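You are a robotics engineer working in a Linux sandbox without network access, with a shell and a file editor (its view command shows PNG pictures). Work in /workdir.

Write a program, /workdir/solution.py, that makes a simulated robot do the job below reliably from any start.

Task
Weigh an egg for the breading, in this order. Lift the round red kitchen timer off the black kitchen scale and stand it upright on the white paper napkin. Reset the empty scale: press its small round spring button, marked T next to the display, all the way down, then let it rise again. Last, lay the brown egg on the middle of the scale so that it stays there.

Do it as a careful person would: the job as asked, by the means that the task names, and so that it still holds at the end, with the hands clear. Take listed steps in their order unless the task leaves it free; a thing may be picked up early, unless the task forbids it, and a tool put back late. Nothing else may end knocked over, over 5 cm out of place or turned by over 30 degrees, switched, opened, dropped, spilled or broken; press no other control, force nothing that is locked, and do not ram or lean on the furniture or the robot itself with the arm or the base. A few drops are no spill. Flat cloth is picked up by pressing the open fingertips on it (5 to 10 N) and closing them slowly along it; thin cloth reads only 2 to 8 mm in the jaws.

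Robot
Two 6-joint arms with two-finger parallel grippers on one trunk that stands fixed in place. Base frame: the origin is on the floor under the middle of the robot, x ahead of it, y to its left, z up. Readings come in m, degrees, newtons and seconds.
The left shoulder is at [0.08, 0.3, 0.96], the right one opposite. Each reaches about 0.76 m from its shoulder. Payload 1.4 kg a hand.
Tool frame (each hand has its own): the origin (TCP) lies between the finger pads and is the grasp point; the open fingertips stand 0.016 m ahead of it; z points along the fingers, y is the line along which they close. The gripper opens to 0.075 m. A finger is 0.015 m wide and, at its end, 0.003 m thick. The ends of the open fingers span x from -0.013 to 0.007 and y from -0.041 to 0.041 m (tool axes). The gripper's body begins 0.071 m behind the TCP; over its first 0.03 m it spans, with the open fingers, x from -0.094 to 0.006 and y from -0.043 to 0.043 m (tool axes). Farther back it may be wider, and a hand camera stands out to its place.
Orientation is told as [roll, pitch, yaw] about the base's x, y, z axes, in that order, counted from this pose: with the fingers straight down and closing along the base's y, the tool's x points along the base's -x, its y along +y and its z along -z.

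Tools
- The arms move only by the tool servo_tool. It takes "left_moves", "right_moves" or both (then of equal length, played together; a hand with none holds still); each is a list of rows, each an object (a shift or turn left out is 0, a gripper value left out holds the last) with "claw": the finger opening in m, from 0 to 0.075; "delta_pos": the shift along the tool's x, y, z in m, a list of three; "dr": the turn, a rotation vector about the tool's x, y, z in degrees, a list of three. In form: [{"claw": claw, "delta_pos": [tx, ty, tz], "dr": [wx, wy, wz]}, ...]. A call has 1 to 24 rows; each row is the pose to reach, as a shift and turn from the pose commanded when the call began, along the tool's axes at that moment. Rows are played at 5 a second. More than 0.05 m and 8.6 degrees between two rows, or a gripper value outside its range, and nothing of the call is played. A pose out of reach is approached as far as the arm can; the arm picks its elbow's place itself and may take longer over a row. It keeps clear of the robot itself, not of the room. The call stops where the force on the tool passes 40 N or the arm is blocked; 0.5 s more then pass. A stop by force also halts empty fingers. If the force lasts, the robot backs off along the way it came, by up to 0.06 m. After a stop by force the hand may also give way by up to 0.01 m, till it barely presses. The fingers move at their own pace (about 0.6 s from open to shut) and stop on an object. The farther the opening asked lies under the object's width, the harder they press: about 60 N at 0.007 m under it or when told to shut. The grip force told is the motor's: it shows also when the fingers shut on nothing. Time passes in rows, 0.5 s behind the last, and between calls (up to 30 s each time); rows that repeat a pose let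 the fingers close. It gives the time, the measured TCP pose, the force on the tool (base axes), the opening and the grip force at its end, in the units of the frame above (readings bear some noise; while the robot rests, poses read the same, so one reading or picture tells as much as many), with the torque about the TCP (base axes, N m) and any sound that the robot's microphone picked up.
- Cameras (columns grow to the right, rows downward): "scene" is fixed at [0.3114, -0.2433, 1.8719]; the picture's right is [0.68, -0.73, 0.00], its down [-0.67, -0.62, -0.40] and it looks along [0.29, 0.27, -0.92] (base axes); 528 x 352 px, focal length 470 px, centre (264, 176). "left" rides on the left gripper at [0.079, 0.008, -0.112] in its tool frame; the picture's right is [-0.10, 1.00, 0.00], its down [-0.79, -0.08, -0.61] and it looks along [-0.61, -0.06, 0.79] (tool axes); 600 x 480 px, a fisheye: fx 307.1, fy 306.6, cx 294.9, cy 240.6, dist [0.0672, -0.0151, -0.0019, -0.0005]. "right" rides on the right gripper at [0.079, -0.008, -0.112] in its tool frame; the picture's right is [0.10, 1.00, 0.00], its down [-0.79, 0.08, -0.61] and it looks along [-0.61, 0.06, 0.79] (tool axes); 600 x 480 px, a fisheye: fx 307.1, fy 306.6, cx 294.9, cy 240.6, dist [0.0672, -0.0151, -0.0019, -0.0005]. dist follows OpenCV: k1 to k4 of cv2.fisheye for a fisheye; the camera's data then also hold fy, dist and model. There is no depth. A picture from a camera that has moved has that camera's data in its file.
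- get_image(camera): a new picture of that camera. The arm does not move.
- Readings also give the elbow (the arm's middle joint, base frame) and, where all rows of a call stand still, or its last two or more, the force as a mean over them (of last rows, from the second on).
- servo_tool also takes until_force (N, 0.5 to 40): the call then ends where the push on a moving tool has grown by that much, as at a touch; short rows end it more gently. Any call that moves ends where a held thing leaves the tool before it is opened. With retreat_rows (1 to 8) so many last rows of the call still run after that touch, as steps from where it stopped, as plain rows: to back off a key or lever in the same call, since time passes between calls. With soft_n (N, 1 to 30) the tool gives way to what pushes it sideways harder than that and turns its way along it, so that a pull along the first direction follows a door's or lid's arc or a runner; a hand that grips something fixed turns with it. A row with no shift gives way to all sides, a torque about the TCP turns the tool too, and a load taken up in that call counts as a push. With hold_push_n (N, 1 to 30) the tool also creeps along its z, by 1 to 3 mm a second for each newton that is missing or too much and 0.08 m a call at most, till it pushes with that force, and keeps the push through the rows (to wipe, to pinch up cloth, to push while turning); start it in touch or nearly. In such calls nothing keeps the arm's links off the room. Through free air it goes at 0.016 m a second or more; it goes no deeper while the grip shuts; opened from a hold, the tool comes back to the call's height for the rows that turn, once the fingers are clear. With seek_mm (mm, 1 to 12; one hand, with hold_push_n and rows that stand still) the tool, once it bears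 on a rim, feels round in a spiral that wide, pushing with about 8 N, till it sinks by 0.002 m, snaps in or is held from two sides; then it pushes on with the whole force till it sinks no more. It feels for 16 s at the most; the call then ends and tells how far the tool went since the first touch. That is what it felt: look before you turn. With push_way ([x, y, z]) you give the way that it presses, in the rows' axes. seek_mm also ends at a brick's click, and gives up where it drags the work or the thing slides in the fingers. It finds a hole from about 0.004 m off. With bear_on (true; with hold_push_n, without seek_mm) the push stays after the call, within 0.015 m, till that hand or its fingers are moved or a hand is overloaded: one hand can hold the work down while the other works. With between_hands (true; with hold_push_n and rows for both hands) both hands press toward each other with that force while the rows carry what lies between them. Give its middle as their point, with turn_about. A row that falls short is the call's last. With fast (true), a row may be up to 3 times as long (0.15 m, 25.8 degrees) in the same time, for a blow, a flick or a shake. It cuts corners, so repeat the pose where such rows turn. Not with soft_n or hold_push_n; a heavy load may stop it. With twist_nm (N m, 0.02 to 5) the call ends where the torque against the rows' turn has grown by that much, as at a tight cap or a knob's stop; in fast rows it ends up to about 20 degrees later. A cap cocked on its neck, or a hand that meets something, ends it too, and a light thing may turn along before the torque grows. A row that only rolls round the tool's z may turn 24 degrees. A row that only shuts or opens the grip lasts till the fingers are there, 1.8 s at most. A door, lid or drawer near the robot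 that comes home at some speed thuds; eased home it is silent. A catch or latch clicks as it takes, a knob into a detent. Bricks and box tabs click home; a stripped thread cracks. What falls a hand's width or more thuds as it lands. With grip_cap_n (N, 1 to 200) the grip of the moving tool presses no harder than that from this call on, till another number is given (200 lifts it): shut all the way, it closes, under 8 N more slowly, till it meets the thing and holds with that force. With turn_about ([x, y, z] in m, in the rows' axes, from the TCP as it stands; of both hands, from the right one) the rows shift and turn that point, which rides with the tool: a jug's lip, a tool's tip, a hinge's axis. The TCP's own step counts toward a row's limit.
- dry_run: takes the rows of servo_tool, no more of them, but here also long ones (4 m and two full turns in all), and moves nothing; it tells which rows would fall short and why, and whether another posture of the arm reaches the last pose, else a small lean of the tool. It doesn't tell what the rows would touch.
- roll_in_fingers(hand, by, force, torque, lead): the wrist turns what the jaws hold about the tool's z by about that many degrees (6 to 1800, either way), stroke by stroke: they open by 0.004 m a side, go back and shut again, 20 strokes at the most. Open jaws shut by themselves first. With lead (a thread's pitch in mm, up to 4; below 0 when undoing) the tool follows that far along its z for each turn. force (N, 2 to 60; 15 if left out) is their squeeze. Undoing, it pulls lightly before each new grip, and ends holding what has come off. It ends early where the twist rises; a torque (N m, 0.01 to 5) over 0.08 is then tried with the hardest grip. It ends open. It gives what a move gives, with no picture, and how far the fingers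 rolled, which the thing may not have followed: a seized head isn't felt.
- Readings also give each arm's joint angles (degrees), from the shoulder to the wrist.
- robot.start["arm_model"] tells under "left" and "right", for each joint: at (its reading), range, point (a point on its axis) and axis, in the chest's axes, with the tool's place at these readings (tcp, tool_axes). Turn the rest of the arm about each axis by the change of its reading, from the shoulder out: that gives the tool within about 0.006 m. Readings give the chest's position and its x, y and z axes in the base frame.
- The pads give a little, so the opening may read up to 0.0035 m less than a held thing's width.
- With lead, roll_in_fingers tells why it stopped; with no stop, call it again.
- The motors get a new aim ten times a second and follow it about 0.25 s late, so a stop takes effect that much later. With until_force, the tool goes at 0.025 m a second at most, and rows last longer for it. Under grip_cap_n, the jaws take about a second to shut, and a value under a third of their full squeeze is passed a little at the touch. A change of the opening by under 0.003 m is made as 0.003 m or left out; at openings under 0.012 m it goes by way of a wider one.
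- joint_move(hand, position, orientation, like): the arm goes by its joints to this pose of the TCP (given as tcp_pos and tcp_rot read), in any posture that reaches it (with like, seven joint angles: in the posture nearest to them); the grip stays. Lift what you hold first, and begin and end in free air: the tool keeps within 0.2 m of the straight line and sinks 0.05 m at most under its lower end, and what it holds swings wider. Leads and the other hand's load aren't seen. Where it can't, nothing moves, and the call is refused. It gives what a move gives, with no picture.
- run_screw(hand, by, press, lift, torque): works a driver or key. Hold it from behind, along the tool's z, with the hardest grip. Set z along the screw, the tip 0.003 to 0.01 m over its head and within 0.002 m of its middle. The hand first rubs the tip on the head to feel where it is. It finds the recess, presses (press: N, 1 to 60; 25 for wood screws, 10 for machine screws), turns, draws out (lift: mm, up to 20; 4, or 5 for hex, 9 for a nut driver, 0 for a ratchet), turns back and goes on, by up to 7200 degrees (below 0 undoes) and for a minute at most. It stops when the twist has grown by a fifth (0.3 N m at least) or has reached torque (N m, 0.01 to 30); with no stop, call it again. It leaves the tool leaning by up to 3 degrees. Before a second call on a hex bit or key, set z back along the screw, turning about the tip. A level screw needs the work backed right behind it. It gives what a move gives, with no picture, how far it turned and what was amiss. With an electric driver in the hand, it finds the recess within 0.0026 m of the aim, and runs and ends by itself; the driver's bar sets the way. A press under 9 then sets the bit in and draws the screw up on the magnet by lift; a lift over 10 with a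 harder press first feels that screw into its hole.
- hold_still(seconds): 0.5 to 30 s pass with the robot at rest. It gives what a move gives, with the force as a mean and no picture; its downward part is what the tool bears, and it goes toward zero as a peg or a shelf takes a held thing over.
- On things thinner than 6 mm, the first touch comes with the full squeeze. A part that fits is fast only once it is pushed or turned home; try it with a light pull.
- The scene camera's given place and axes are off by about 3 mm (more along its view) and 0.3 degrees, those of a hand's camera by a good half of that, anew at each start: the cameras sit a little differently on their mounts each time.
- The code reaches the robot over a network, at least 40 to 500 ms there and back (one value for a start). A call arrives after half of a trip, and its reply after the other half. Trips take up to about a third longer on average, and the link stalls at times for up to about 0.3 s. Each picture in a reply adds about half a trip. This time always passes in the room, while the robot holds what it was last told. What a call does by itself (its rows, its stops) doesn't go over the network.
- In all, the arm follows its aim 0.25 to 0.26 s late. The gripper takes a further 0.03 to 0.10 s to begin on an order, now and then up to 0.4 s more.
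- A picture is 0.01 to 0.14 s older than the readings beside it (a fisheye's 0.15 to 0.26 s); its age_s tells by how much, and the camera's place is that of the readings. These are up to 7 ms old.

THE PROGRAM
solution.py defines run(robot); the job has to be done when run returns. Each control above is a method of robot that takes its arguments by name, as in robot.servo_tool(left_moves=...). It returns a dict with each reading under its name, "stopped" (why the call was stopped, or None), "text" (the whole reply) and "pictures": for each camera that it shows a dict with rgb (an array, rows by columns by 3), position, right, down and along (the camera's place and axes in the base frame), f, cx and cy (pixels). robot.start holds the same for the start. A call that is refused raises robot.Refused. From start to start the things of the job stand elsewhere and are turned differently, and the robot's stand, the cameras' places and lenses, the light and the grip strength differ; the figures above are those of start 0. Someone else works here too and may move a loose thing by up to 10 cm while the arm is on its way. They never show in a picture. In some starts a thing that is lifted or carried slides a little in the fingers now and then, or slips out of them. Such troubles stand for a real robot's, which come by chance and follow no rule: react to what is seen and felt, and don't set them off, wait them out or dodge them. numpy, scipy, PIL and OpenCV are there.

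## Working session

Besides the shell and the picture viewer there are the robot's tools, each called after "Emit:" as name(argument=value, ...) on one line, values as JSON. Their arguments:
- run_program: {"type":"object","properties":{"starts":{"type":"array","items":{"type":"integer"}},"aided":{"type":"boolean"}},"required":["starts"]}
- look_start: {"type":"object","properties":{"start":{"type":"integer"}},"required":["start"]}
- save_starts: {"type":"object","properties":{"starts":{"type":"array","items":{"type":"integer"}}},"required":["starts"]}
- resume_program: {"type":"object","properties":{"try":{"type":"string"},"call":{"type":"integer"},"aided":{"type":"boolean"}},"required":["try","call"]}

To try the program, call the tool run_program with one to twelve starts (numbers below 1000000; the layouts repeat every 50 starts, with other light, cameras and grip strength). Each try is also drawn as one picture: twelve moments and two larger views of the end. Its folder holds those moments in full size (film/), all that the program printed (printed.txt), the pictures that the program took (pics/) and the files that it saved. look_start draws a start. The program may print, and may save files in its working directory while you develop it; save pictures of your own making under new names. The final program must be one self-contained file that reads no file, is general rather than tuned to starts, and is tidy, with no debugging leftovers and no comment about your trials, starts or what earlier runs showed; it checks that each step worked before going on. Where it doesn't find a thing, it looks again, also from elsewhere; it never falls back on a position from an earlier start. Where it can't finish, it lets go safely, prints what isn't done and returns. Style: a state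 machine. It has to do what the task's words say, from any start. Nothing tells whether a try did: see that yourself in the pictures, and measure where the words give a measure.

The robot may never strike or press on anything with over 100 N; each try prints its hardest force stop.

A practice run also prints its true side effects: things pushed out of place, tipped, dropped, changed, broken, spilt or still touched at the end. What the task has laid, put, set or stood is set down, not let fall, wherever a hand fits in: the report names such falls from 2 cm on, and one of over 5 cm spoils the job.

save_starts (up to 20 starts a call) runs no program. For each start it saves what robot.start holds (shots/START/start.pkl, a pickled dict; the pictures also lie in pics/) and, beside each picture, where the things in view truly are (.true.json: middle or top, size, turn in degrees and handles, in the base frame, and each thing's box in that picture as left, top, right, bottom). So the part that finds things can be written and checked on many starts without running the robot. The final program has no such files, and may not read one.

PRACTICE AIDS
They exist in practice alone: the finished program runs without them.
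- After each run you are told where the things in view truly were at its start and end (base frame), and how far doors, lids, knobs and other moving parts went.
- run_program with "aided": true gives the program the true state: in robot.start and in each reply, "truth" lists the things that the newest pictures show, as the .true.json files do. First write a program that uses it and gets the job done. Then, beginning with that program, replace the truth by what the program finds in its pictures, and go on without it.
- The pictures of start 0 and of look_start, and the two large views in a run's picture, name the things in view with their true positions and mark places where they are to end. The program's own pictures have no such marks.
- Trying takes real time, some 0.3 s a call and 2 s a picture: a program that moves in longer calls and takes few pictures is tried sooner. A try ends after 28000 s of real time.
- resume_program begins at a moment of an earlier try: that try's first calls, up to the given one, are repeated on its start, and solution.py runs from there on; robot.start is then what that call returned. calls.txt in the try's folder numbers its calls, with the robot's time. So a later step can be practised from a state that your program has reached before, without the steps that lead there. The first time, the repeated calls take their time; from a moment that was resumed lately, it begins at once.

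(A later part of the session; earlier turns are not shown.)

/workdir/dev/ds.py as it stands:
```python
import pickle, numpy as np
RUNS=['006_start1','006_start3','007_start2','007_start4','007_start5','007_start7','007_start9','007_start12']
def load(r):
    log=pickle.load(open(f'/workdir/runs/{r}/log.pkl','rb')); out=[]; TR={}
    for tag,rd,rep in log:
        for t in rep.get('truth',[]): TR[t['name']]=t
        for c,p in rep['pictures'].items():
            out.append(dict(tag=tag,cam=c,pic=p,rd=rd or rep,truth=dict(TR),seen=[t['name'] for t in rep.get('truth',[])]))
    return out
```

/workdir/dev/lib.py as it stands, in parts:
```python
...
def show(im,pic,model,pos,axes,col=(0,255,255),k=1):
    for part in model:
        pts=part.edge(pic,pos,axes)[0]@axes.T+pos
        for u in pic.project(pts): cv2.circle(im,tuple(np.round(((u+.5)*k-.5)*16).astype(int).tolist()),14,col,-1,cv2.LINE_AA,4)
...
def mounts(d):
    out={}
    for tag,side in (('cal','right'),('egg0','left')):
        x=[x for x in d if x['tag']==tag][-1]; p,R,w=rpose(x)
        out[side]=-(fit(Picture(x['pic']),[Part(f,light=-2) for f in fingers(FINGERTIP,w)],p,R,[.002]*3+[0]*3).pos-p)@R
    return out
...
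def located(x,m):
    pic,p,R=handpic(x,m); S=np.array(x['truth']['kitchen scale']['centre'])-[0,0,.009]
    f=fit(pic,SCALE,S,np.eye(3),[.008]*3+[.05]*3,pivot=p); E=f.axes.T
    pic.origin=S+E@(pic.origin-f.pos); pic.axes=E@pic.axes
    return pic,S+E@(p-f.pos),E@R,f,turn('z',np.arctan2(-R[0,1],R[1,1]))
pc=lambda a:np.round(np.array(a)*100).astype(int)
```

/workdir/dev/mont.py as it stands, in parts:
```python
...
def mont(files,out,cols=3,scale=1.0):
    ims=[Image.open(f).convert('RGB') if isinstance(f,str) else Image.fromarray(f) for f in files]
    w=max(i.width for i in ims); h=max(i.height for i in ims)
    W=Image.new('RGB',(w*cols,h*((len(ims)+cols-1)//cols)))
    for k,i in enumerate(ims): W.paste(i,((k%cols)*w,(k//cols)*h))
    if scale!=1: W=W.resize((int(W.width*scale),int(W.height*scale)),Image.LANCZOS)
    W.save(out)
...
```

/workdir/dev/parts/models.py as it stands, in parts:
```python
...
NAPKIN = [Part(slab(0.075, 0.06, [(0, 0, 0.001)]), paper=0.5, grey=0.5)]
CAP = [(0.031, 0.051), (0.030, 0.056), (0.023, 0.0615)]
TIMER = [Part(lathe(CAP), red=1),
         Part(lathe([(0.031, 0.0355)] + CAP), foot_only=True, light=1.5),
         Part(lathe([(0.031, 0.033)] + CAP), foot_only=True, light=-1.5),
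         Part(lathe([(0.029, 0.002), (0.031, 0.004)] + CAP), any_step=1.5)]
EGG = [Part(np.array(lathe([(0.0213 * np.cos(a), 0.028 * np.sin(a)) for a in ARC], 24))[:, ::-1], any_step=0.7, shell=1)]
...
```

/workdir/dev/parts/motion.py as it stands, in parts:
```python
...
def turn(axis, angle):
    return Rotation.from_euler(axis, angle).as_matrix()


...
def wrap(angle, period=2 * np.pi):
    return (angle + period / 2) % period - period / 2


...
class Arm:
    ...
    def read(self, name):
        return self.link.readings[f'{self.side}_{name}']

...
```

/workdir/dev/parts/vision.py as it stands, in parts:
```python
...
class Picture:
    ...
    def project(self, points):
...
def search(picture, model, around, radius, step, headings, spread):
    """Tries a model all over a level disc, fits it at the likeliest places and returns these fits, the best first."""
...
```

View /workdir/pics/m.png

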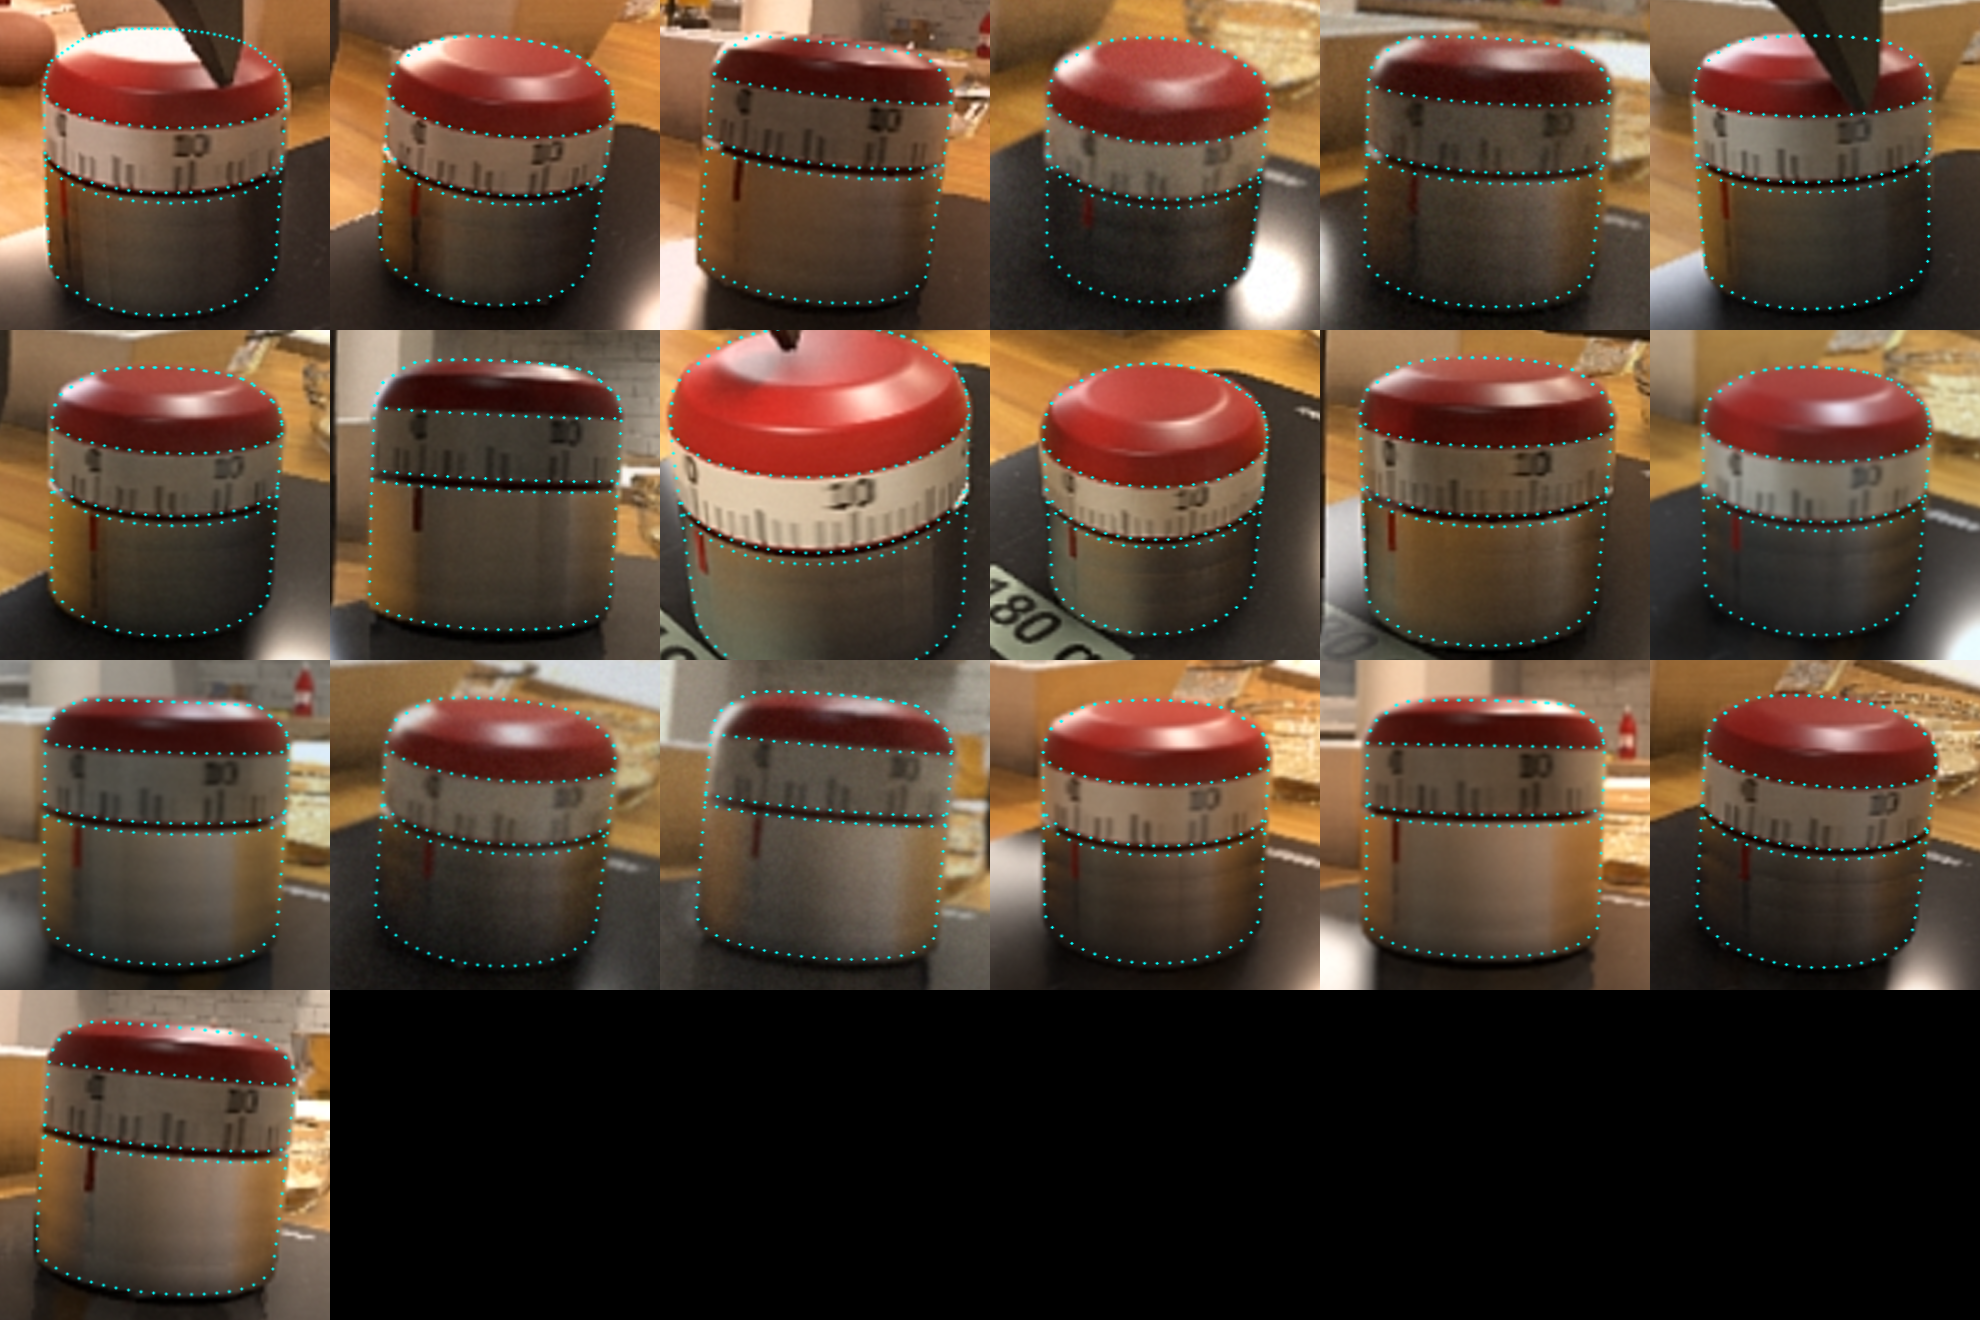

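```bash
cd /workdir; python3 - <<'EOF'
s=open('/workdir/dev/parts/models.py').read()
s=s.replace("CAP = [(0.031, 0.051), (0.030, 0.056), (0.023, 0.0615)]","CAP = [(0.0305, 0.0512), (0.0295, 0.056), (0.023, 0.0615)]").replace("(0.031, 0.033)]","(0.031, 0.0336)]").replace("[(0.029, 0.002), (0.031, 0.004)]","[(0.029, 0.001), (0.031, 0.003)]")
open('/workdir/dev/parts/models.py','w').write(s)
EOF
python3 dev/t11.py | cut -c1-60 | awk 'NR%1==0' | paste - - ; cat > dev/t12.py <<'EOF'
exec(open('/workdir/dev/lib.py').read())
ims=[]
for r in RUNS:
    d=load(r); m=mounts(d)
    for x in d:
        if x['tag'] not in('egg0','egg1','egg2','egg3','egg_near','egg_left'): continue
        pic,p,R,f,H=located(x,m); e=x['truth']['egg']; T=np.array(e['centre']); ey=np.radians(e['yaw'])
        t=time.time()
        if x['tag'] in('egg0','egg1','egg_left'): c=search(pic,EGG,np.r_[T[:2]+[.04,-.03],T[2]],.13,.006,np.array([0,np.pi/2]),[.006,.006,.004,0,0,.6]); a=c[0]; c=[k for k in c if norm(k.pos-a.pos)>.02]; ex='2nd %.2f %s'%(c[0].likeness,pc(c[0].support)) if c else ''
        else: a=fit(pic,EGG,T+[.003,-.004,0],turn('z',ey+.15),[.006,.006,.005,0,0,.2]); ex=''
        print(r[4:],'%-8s'%x['tag'],'scale',pc(f.support),f.seen.astype(int),'| egg',(a.pos-T)@H*1e3,'yaw %.0f'%np.degrees(wrap(a.heading-ey,np.pi)),'%.2f'%a.likeness,pc(a.support),ex)
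        if x['tag'] in('egg1','egg2','egg_near','egg_left'):
            k=2; im=cv2.resize(x['pic']['rgb'],None,fx=k,fy=k,interpolation=cv2.INTER_CUBIC); show(im,pic,EGG,a.pos,a.axes,k=k); u=pic.project(a.pos)*k
            ims.append(cv2.getRectSubPix(im,(240,240),tuple(u))[::-1,::-1])
mont(ims[:32],'/workdir/pics/m.png',8,1)
EOF
python3 dev/t12.py
```

```text
start1 timer0 [ 1.3 -0.4 -0.2] 0.96 [ 91 100   6  62] free z	start1 timer1 [ 1.6  1.7 -0.5] 0.56 [ 78 100  86  72] free z
start1 timer1 [ 0.7  0.9 -0.2] 0.85 [86 90 70 84] free z [ 0	start1 timer2 [ 5.1  0.7 -0.5] 0.79 [80 84 84 63] free z [ 5
start1 timer3 [2.6 0.2 0.3] 0.80 [80 93 93 80] free z [2.6 0	start3 timer0 [-0.7  0.   0.6] 0.97 [91 88 12 62] free z [-1
start3 timer1 [ 2.2 -0.2 -0.6] 0.92 [93 95 20 56] free z [ 1	start3 timer2 [ 6.  -1.5 -0.4] 0.83 [98 70 95 65] free z [ 6
start3 timer3 [ 3.7 -0.8 -0.4] 0.66 [73 96 96 81] free z [ 3	start2 timer0 [ 2.3 -0.4 -0.6] 0.94 [100  94  47  80] free z
start2 timer1 [ 2.7  2.1 -1. ] 0.66 [81 85 85 74] free z [ 3	start2 timer1 [ 1.9  0.3 -0.6] 0.90 [95 80 81 68] free z [ 2
start2 timer2 [3.2 0.2 0.8] 0.79 [ 90  90 100  80] free z [3	start2 timer3 [14.1 -2.5  0.5] 0.41 [31 80 84 56] free z [18
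start4 timer0 [-0.9 -0.6  0.9] 0.97 [100  94  18  68] free z	start4 timer1 [-1.4 -1.   0.9] 0.84 [100 100  78  64] free z
start4 timer1 [-1.3 -1.   0.7] 0.98 [100 100  50  88] free z	start4 timer2 [-0.4 -0.2  1. ] 0.91 [100  90  82  59] free z
start4 timer3 [ 3.7  0.  -1.9] 0.67 [55 92 92 42] free z [ 9	start5 timer0 [ 0.3 -0.5 -0. ] 0.98 [100 100   0  54] free z
start5 timer1 [ 1.  -0.7 -0.1] 0.94 [100  95  55  56] free z	start5 timer2 [ 4.  -0.7  0.1] 0.78 [83 85 95 71] free z [ 4
start5 timer3 [ 3.7 -1.  -0.3] 0.79 [78 91 91 82] free z [ 3	start7 timer0 [ 3.1 -0.6 -0.9] 0.95 [94 81  0 65] free z [ 1
start7 timer1 [ 3.2 -0.7 -0.5] 0.88 [90 84 80 68] free z [ 3	start7 timer2 [ 2.  -0.6  1. ] 0.78 [80 80 95 69] free z [ 1
start7 timer3 [ 7.5 -2.8 -0.3] 0.34 [43  8  4 81] free z [ 7	start9 timer0 [ 0.3 -1.1  0.4] 0.93 [97 88 12 64] free z [-0
start9 timer1 [ 3.4 -1.2 -0.5] 0.87 [93 84 85 63] free z [ 3	start9 timer2 [ 4.  -1.9  0.7] 0.74 [ 82  89 100  69] free z
start9 timer3 [ 3.8 -2.1  0.4] 0.42 [38 89 93 82] free z [ 3	start12 timer0 [ 1.5 -0.3 -0.4] 0.99 [100  94  18  70] free 
start12 timer1 [ 1.6 -0.6  0.2] 0.93 [100  95  90  68] free 	start12 timer2 [ 2.7 -0.4  0.9] 0.76 [ 93  90 100  80] free 
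start12 timer3 [12.4  2.1 -0.5] 0.37 [44 89 96 42] free z [1	
start1 egg0     scale [100 100] [70 11] | egg [4.5 3.9 0.3] yaw -10 0.72 [100] 2nd 0.33 [0]
start1 egg1     scale [82  4] [67  2] | egg [-1.3  6.3  2.7] yaw 3 0.64 [100] 
start1 egg2     scale [71  0] [75 10] | egg [  3.  -11.2  20.1] yaw 7 0.63 [98] 
start1 egg3     scale [80  0] [68  0] | egg [  6.3 -11.8  21.3] yaw 1 0.56 [88] 
start1 egg_near scale [84 99] [157  71] | egg [ 2.2  0.1 -0.3] yaw -0 0.33 [92] 
start1 egg_left scale [ 91 100] [149  63] | egg [0.1 0.5 1.7] yaw 1 0.56 [98] 2nd 0.27 [18]
start3 egg0     scale [100 100] [89 27] | egg [-3.2  1.7  3.4] yaw -5 0.79 [100] 2nd 0.29 [0]
start3 egg1     scale [100  65] [86 23] | egg [-8.   0.3  5.4] yaw -5 0.71 [100] 2nd 0.28 [0]
start3 egg2     scale [100  68] [109  59] | egg [-11.3  -0.5   3.9] yaw -4 0.66 [100] 
start3 egg3     scale [100  87] [96  6] | egg [-4.4 -0.2 -1.7] yaw -5 0.60 [89] 
start3 egg_near scale [91 98] [162  61] | egg [-4.4  0.2  0.5] yaw -2 0.44 [100] 
start3 egg_left scale [95 98] [152  57] | egg [-4.8  1.   1.3] yaw 27 0.65 [100] 2nd 0.24 [32]
start2 egg0     scale [100 100] [44 24] | egg [ 1.9  4.2 -2.6] yaw 7 0.68 [100] 2nd 0.29 [0]
start2 egg1     scale [100   0] [31  0] | egg [-1.3  1.7 -4.1] yaw 7 0.62 [100] 
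start2 egg2     scale [97  0] [29  0] | egg [ 3.3  1.8 -2.9] yaw -1 0.57 [81] 
start2 egg3     scale [40  0] [25  0] | egg [ 2.2 -2.4  3.4] yaw 6 0.46 [65] 
start2 egg_near scale [79 94] [159  51] | egg [-0.2  0.5 -0.3] yaw 5 0.30 [100] 
start2 egg_left scale [92 98] [166  52] | egg [-0.5  0.1  0.8] yaw 1 0.43 [80] 2nd 0.47 [74]
start4 egg0     scale [100 100] [67 24] | egg [ 1.4  4.5 -0.2] yaw -5 0.77 [100] 2nd 0.32 [0]
start4 egg1     scale [ 94 100] [69 24] | egg [-4.9 13.4  3. ] yaw -4 0.78 [100] 2nd 0.30 [0]
start4 egg2     scale [93 92] [59 24] | egg [-1.  15.7  0.7] yaw 1 0.79 [100] 
start4 egg3     scale [100  89] [54  9] | egg [ 2.4 10.9 -3.3] yaw 2 0.78 [100] 
start4 egg_near scale [92 99] [151  71] | egg [ 2.3  0.7 -0.6] yaw 4 0.41 [99] 
start4 egg_left scale [ 97 100] [146  63] | egg [ 5.3 -0.2  1.1] yaw -28 0.71 [98] 2nd 0.25 [7]
start5 egg0     scale [100 100] [71 17] | egg [-5.6  7.2  5. ] yaw 2 0.87 [100] 2nd 0.31 [0]
start5 egg1     scale [ 83 100] [41 24] | egg [-14.9   9.5   1.3] yaw -1 0.85 [100] 2nd 0.28 [0]
start5 egg2     scale [ 63 100] [35 24] | egg [-5.6  9.6 -2.5] yaw -1 0.84 [98] 
start5 egg3     scale [90 92] [40 24] | egg [-18.3  10.8   4.5] yaw 0 0.71 [100] 
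start5 egg_near scale [95 99] [155  71] | egg [-9.3  1.3  3.6] yaw -2 0.38 [100] 
start5 egg_left scale [100 100] [149  62] | egg [-8.  -0.3  4.6] yaw -7 0.58 [100] 2nd 0.27 [6]
start7 egg0     scale [100 100] [106  32] | egg [-7.9  3.1  5.6] yaw 2 0.70 [100] 2nd 0.27 [0]
start7 egg1     scale [ 93 100] [112  25] | egg [-11.2   4.4   3.1] yaw -5 0.68 [100] 2nd 0.54 [59]
start7 egg2     scale [ 82 100] [100  24] | egg [-11.6   6.8   0.4] yaw -2 0.70 [100] 
start7 egg3     scale [ 77 100] [85 10] | egg [-12.   10.3   0.2] yaw 1 0.85 [100] 
start7 egg_near scale [90 99] [156  77] | egg [-7.   1.5  0.3] yaw 5 0.43 [100] 
start7 egg_left scale [92 99] [150  72] | egg [-8.6  0.7  2.4] yaw -4 0.55 [88] 
start9 egg0     scale [100 100] [76 19] | egg [-5.2  5.7  3.2] yaw 2 0.79 [100] 2nd 0.32 [0]
start9 egg1     scale [100   0] [42  0] | egg [-13.8   6.3   3.1] yaw 2 0.79 [100] 2nd 0.32 [0]
start9 egg2     scale [100   0] [30  0] | egg [-10.5   1.4  -1.7] yaw 1 0.83 [100] 
start9 egg3     scale [100   0] [16  0] | egg [-7.8  2.7 -1.6] yaw 0 0.71 [100] 
start9 egg_near scale [100  99] [153  73] | egg [-6.2  1.2  2.6] yaw -2 0.39 [95] 
start9 egg_left scale [100 100] [148  62] | egg [-13.4   1.1   9.5] yaw -8 0.66 [100] 2nd 0.14 [29]
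start12 egg0     scale [100 100] [29 19] | egg [-4.3  6.2  0.9] yaw 9 0.70 [100] 2nd 0.30 [0]
start12 egg1     scale [0 0] [0 0] | egg [ 6.2 -5.6 -4.7] yaw 18 0.73 [100] 2nd 0.60 [57]
start12 egg2     scale [0 0] [0 0] | egg [ 4.8 -1.6 -1.8] yaw 10 0.68 [90] 
start12 egg3     scale [0 0] [0 0] | egg [ 4.2 -0.8 -0.6] yaw 9 0.53 [79] 
start12 egg_near scale [85 99] [161  67] | egg [ 9.8 -1.7 -0.2] yaw 0 0.32 [62] 
start12 egg_left scale [ 92 100] [155  61] | egg [-0.9  1.5  1.8] yaw 11 0.51 [100] 2nd 0.27 [19]
```

View /workdir/pics/m.png

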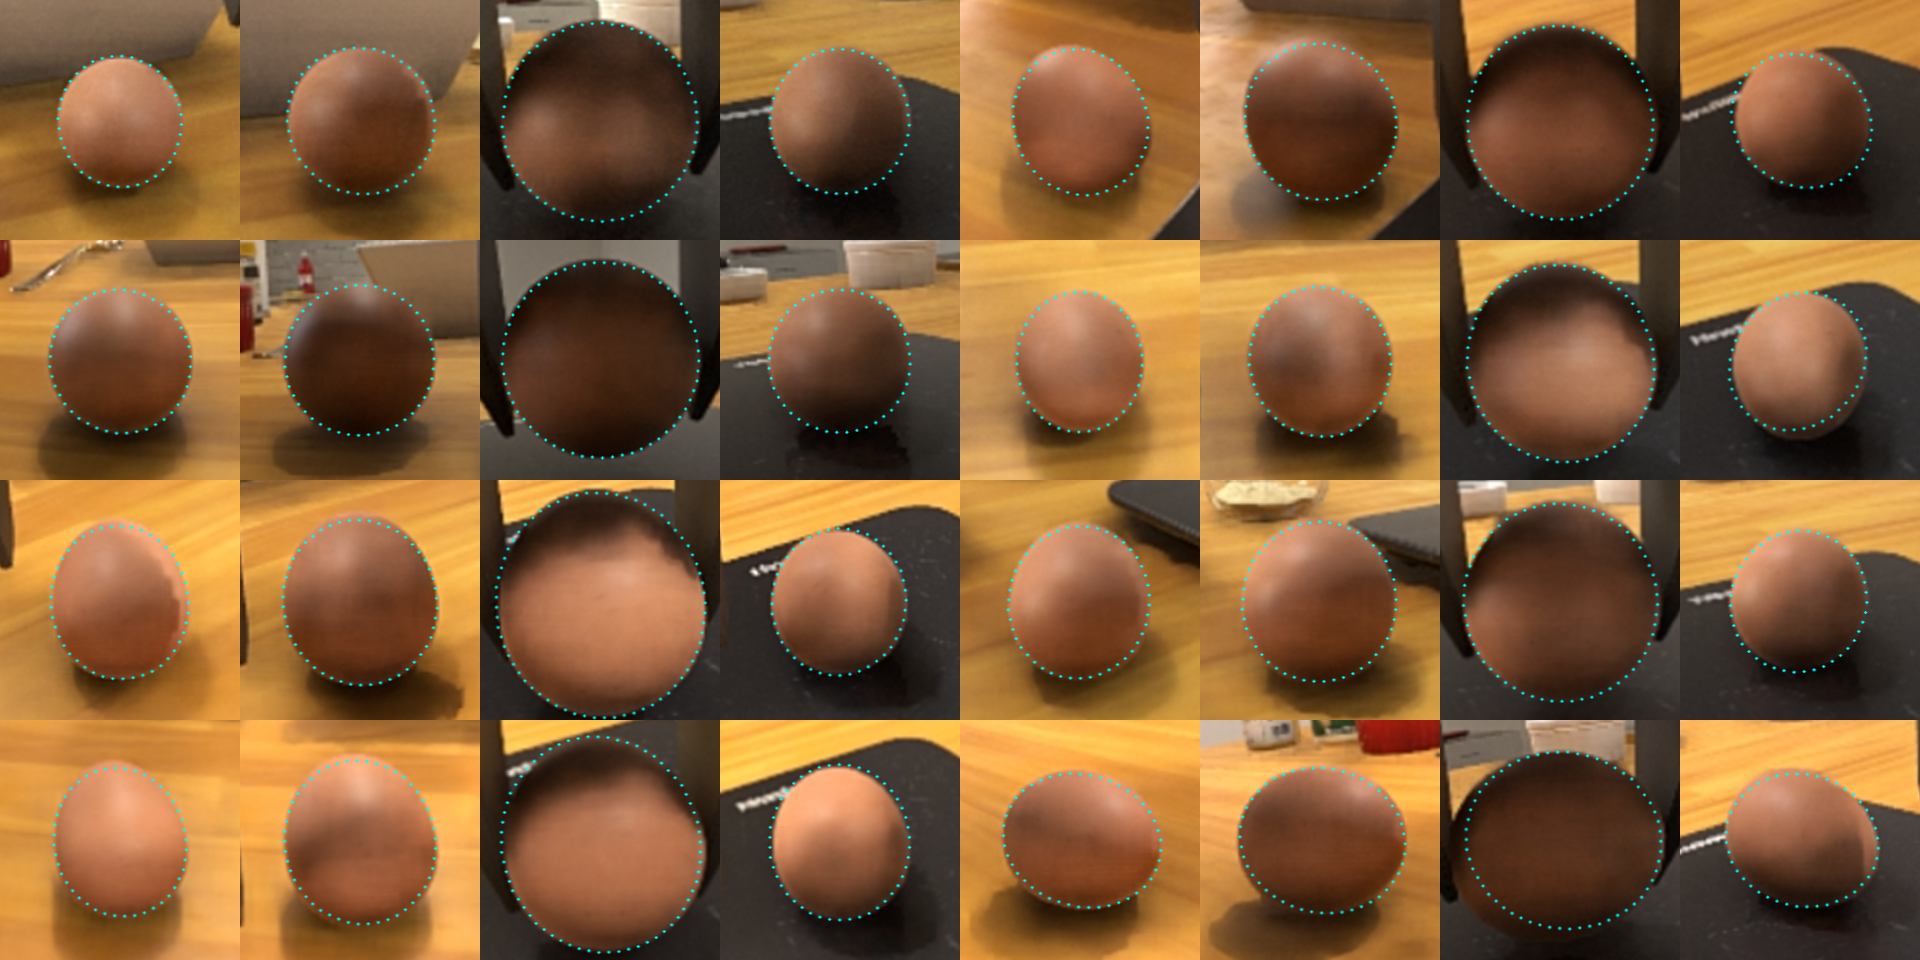

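```bash
cd /workdir; for r in 007_start4 007_start7 007_start12; do echo == $r; grep -v TEXT runs/$r/printed.txt | sed -n '/^carry right/,/^back right/p;/^carry left/,/^back left/p' | cut -c1-110; done
```

```text
== 007_start4
carry right 32.5 [-1.6 -1.2 -7.1] [-0.7  0.5  0.3] bend 64 0.0615
       kitchen timer [0.518, -0.175, 0.939] -117.0 1
down right 33.7 [-1.6 -1.2 -4.9] [-0.1  0.5  0.1] bend 68 0.0615
       kitchen timer [0.518, -0.175, 0.919] -117.0 1
  low [ 0.2 -0.5  3.5] 0.9235 [0.5, 0.2, 5.6]
       kitchen timer [0.52, -0.175, 0.918] -117.0 0
claw 0.075 0.075 0.1 [0.5197, -0.1705, 0.9238]
back right 38.6 [ 0.3  0.4 -2.4] [-0.3  0.2  0. ] bend 85 0.075
carry left 75.7 [2.4 1.9 1.4] [-0.  -0.2  0.4] bend 47 0.0423
       egg [0.524, 0.075, 0.953] 154.0 1
carry left 77.7 [-0.9 -2.   3.8] [-0.1 -0.3 -0.3] bend 22 0.0423
carry left 78.8 [ 0.8  0.5 -3.7] [ 0.   0.2 -0. ] bend 23 0.0423
carry left 79.8 [-2.3 -0.8  0.9] [ 0.2  0.2 -0.2] bend 22 0.0423
       egg [0.555, 0.055, 0.948] 153.0 1
  low [-0.6  1.1  1.1] 0.9431 [6.9, -3.0, 3.1]
       egg [0.555, 0.055, 0.939] 153.0 1
  low [-0.5 -1.9  4.6] 0.9426 [10.0, -4.0, 7.5]
       egg [0.557, 0.054, 0.939] 153.0 1
claw 0.048299999999999996 0.0483 0.0 [0.5578, 0.0486, 0.9431]
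       egg [0.555, 0.058, 0.938] 153.0 11
claw 0.07 0.0702 0.1 [0.5577, 0.0484, 0.943]
       egg [0.556, 0.059, 0.938] 153.0 12
back left 87.4 [-0.7  0.7 -2.7] [0.  0.2 0.1] bend 45 0.0702
== 007_start7
carry right 32.2 [ 0.1  0.7 -0.2] [-0.3  0.3  0.5] bend 82 0.0614
       kitchen timer [0.57, -0.165, 0.947] -92.0 1
down right 33.8 [-0.2  0.1 -0.5] [-0.1  0.1 -0.3] bend 86 0.0614
       kitchen timer [0.57, -0.166, 0.924] -93.0 1
  low [-0.5  0.1  2.8] 0.9228 [-1.0, -0.1, 2.9]
       kitchen timer [0.57, -0.165, 0.919] -93.0 1
  low [2.4 0.4 6.7] 0.9227 [0.9, 0.4, 3.6]
       kitchen timer [0.573, -0.165, 0.919] -93.0 2
claw 0.075 0.075 0.0 [0.5691, -0.1713, 0.9201]
back right 39.1 [-0.6 -0.1 -1.3] [-0.  -0.1  0.1] bend 102 0.075
carry left 72.9 [-0.   0.3  0.8] [-0.  -0.1 -0.3] bend 48 0.0421
       egg [0.576, 0.068, 0.95] -28.0 14
carry left 74.7 [-0.5  0.1  1.1] [-0.  -0.1 -0.1] bend 23 0.0421
       egg [0.612, 0.052, 0.947] -28.0 14
  low [ 1.2 -0.6  1.9] 0.9439 [8.3, -3.3, 2.5]
       egg [0.614, 0.051, 0.938] -29.0 15
  low [ 5.1 -0.6  5.3] 0.9433 [8.2, -4.1, 6.0]
       egg [0.617, 0.049, 0.938] -29.0 16
claw 0.0479 0.0478 0.1 [0.6134, 0.049, 0.9438]
       egg [0.62, 0.051, 0.937] -32.0 24
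claw 0.07 0.0699 0.0 [0.6129, 0.0495, 0.9408]
       egg [0.62, 0.051, 0.937] -32.0 25
back left 81.6 [ 0.3  0.2 -3.1] [ 0.1  0.3 -0.1] bend 45 0.0699
== 007_start12
carry right 34.9 [ 0.6 -0.6  0.7] [0.2 0.3 0.3] bend 76 0.0611
       kitchen timer [0.567, -0.221, 0.949] -109.0 1
down right 37.1 [-1.4  0.3  0.5] [-0.1  0.3  0.1] bend 80 0.0611
       kitchen timer [0.566, -0.222, 0.927] -110.0 1
  low [-0.4 -1.7  1.5] 0.9215 [-4.4, -0.6, 2.5]
       kitchen timer [0.567, -0.223, 0.918] -110.0 0
  low [1.9 1.3 5.9] 0.9219 [1.7, -0.9, 3.0]
       kitchen timer [0.569, -0.222, 0.918] -110.0 1
claw 0.075 0.0747 0.0 [0.5702, -0.222, 0.9226]
back right 44.4 [-0.9 -1.2  0. ] [-0.1 -0.   0. ] bend 97 0.0751
carry left 86.1 [1.3 1.  2.3] [ 0.1 -0.2  0.2] bend 49 0.0451
       egg [0.576, 0.025, 0.945] 178.0 4
carry left 88.4 [2.3 0.4 3.1] [-0.  -0.3  0. ] bend 23 0.0451
carry left 89.4 [ 2.3 -0.5  2.1] [-0.4 -0.7 -0.1] bend 25 0.0451
carry left 90.6 [-0.2  1.   0.8] [0.2 0.1 0.3] bend 24 0.0451
       egg [0.608, 0.006, 0.94] 178.0 3
  low [ 3.1 -1.3 10.7] 0.9527 [8.0, -3.8, 4.3]
       egg [0.612, 0.004, 0.939] 178.0 1
claw 0.0511 0.0514 0.0 [0.6084, -0.0004, 0.9484]
       egg [0.608, 0.002, 0.938] 177.0 13
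claw 0.07 0.0703 0.0 [0.6079, 0.0007, 0.9498]
       egg [0.605, -0.002, 0.937] 174.0 25
back left 97.4 [-2.7  2.  -7.3] [0.4 1.2 0.1] bend 47 0.0703
```

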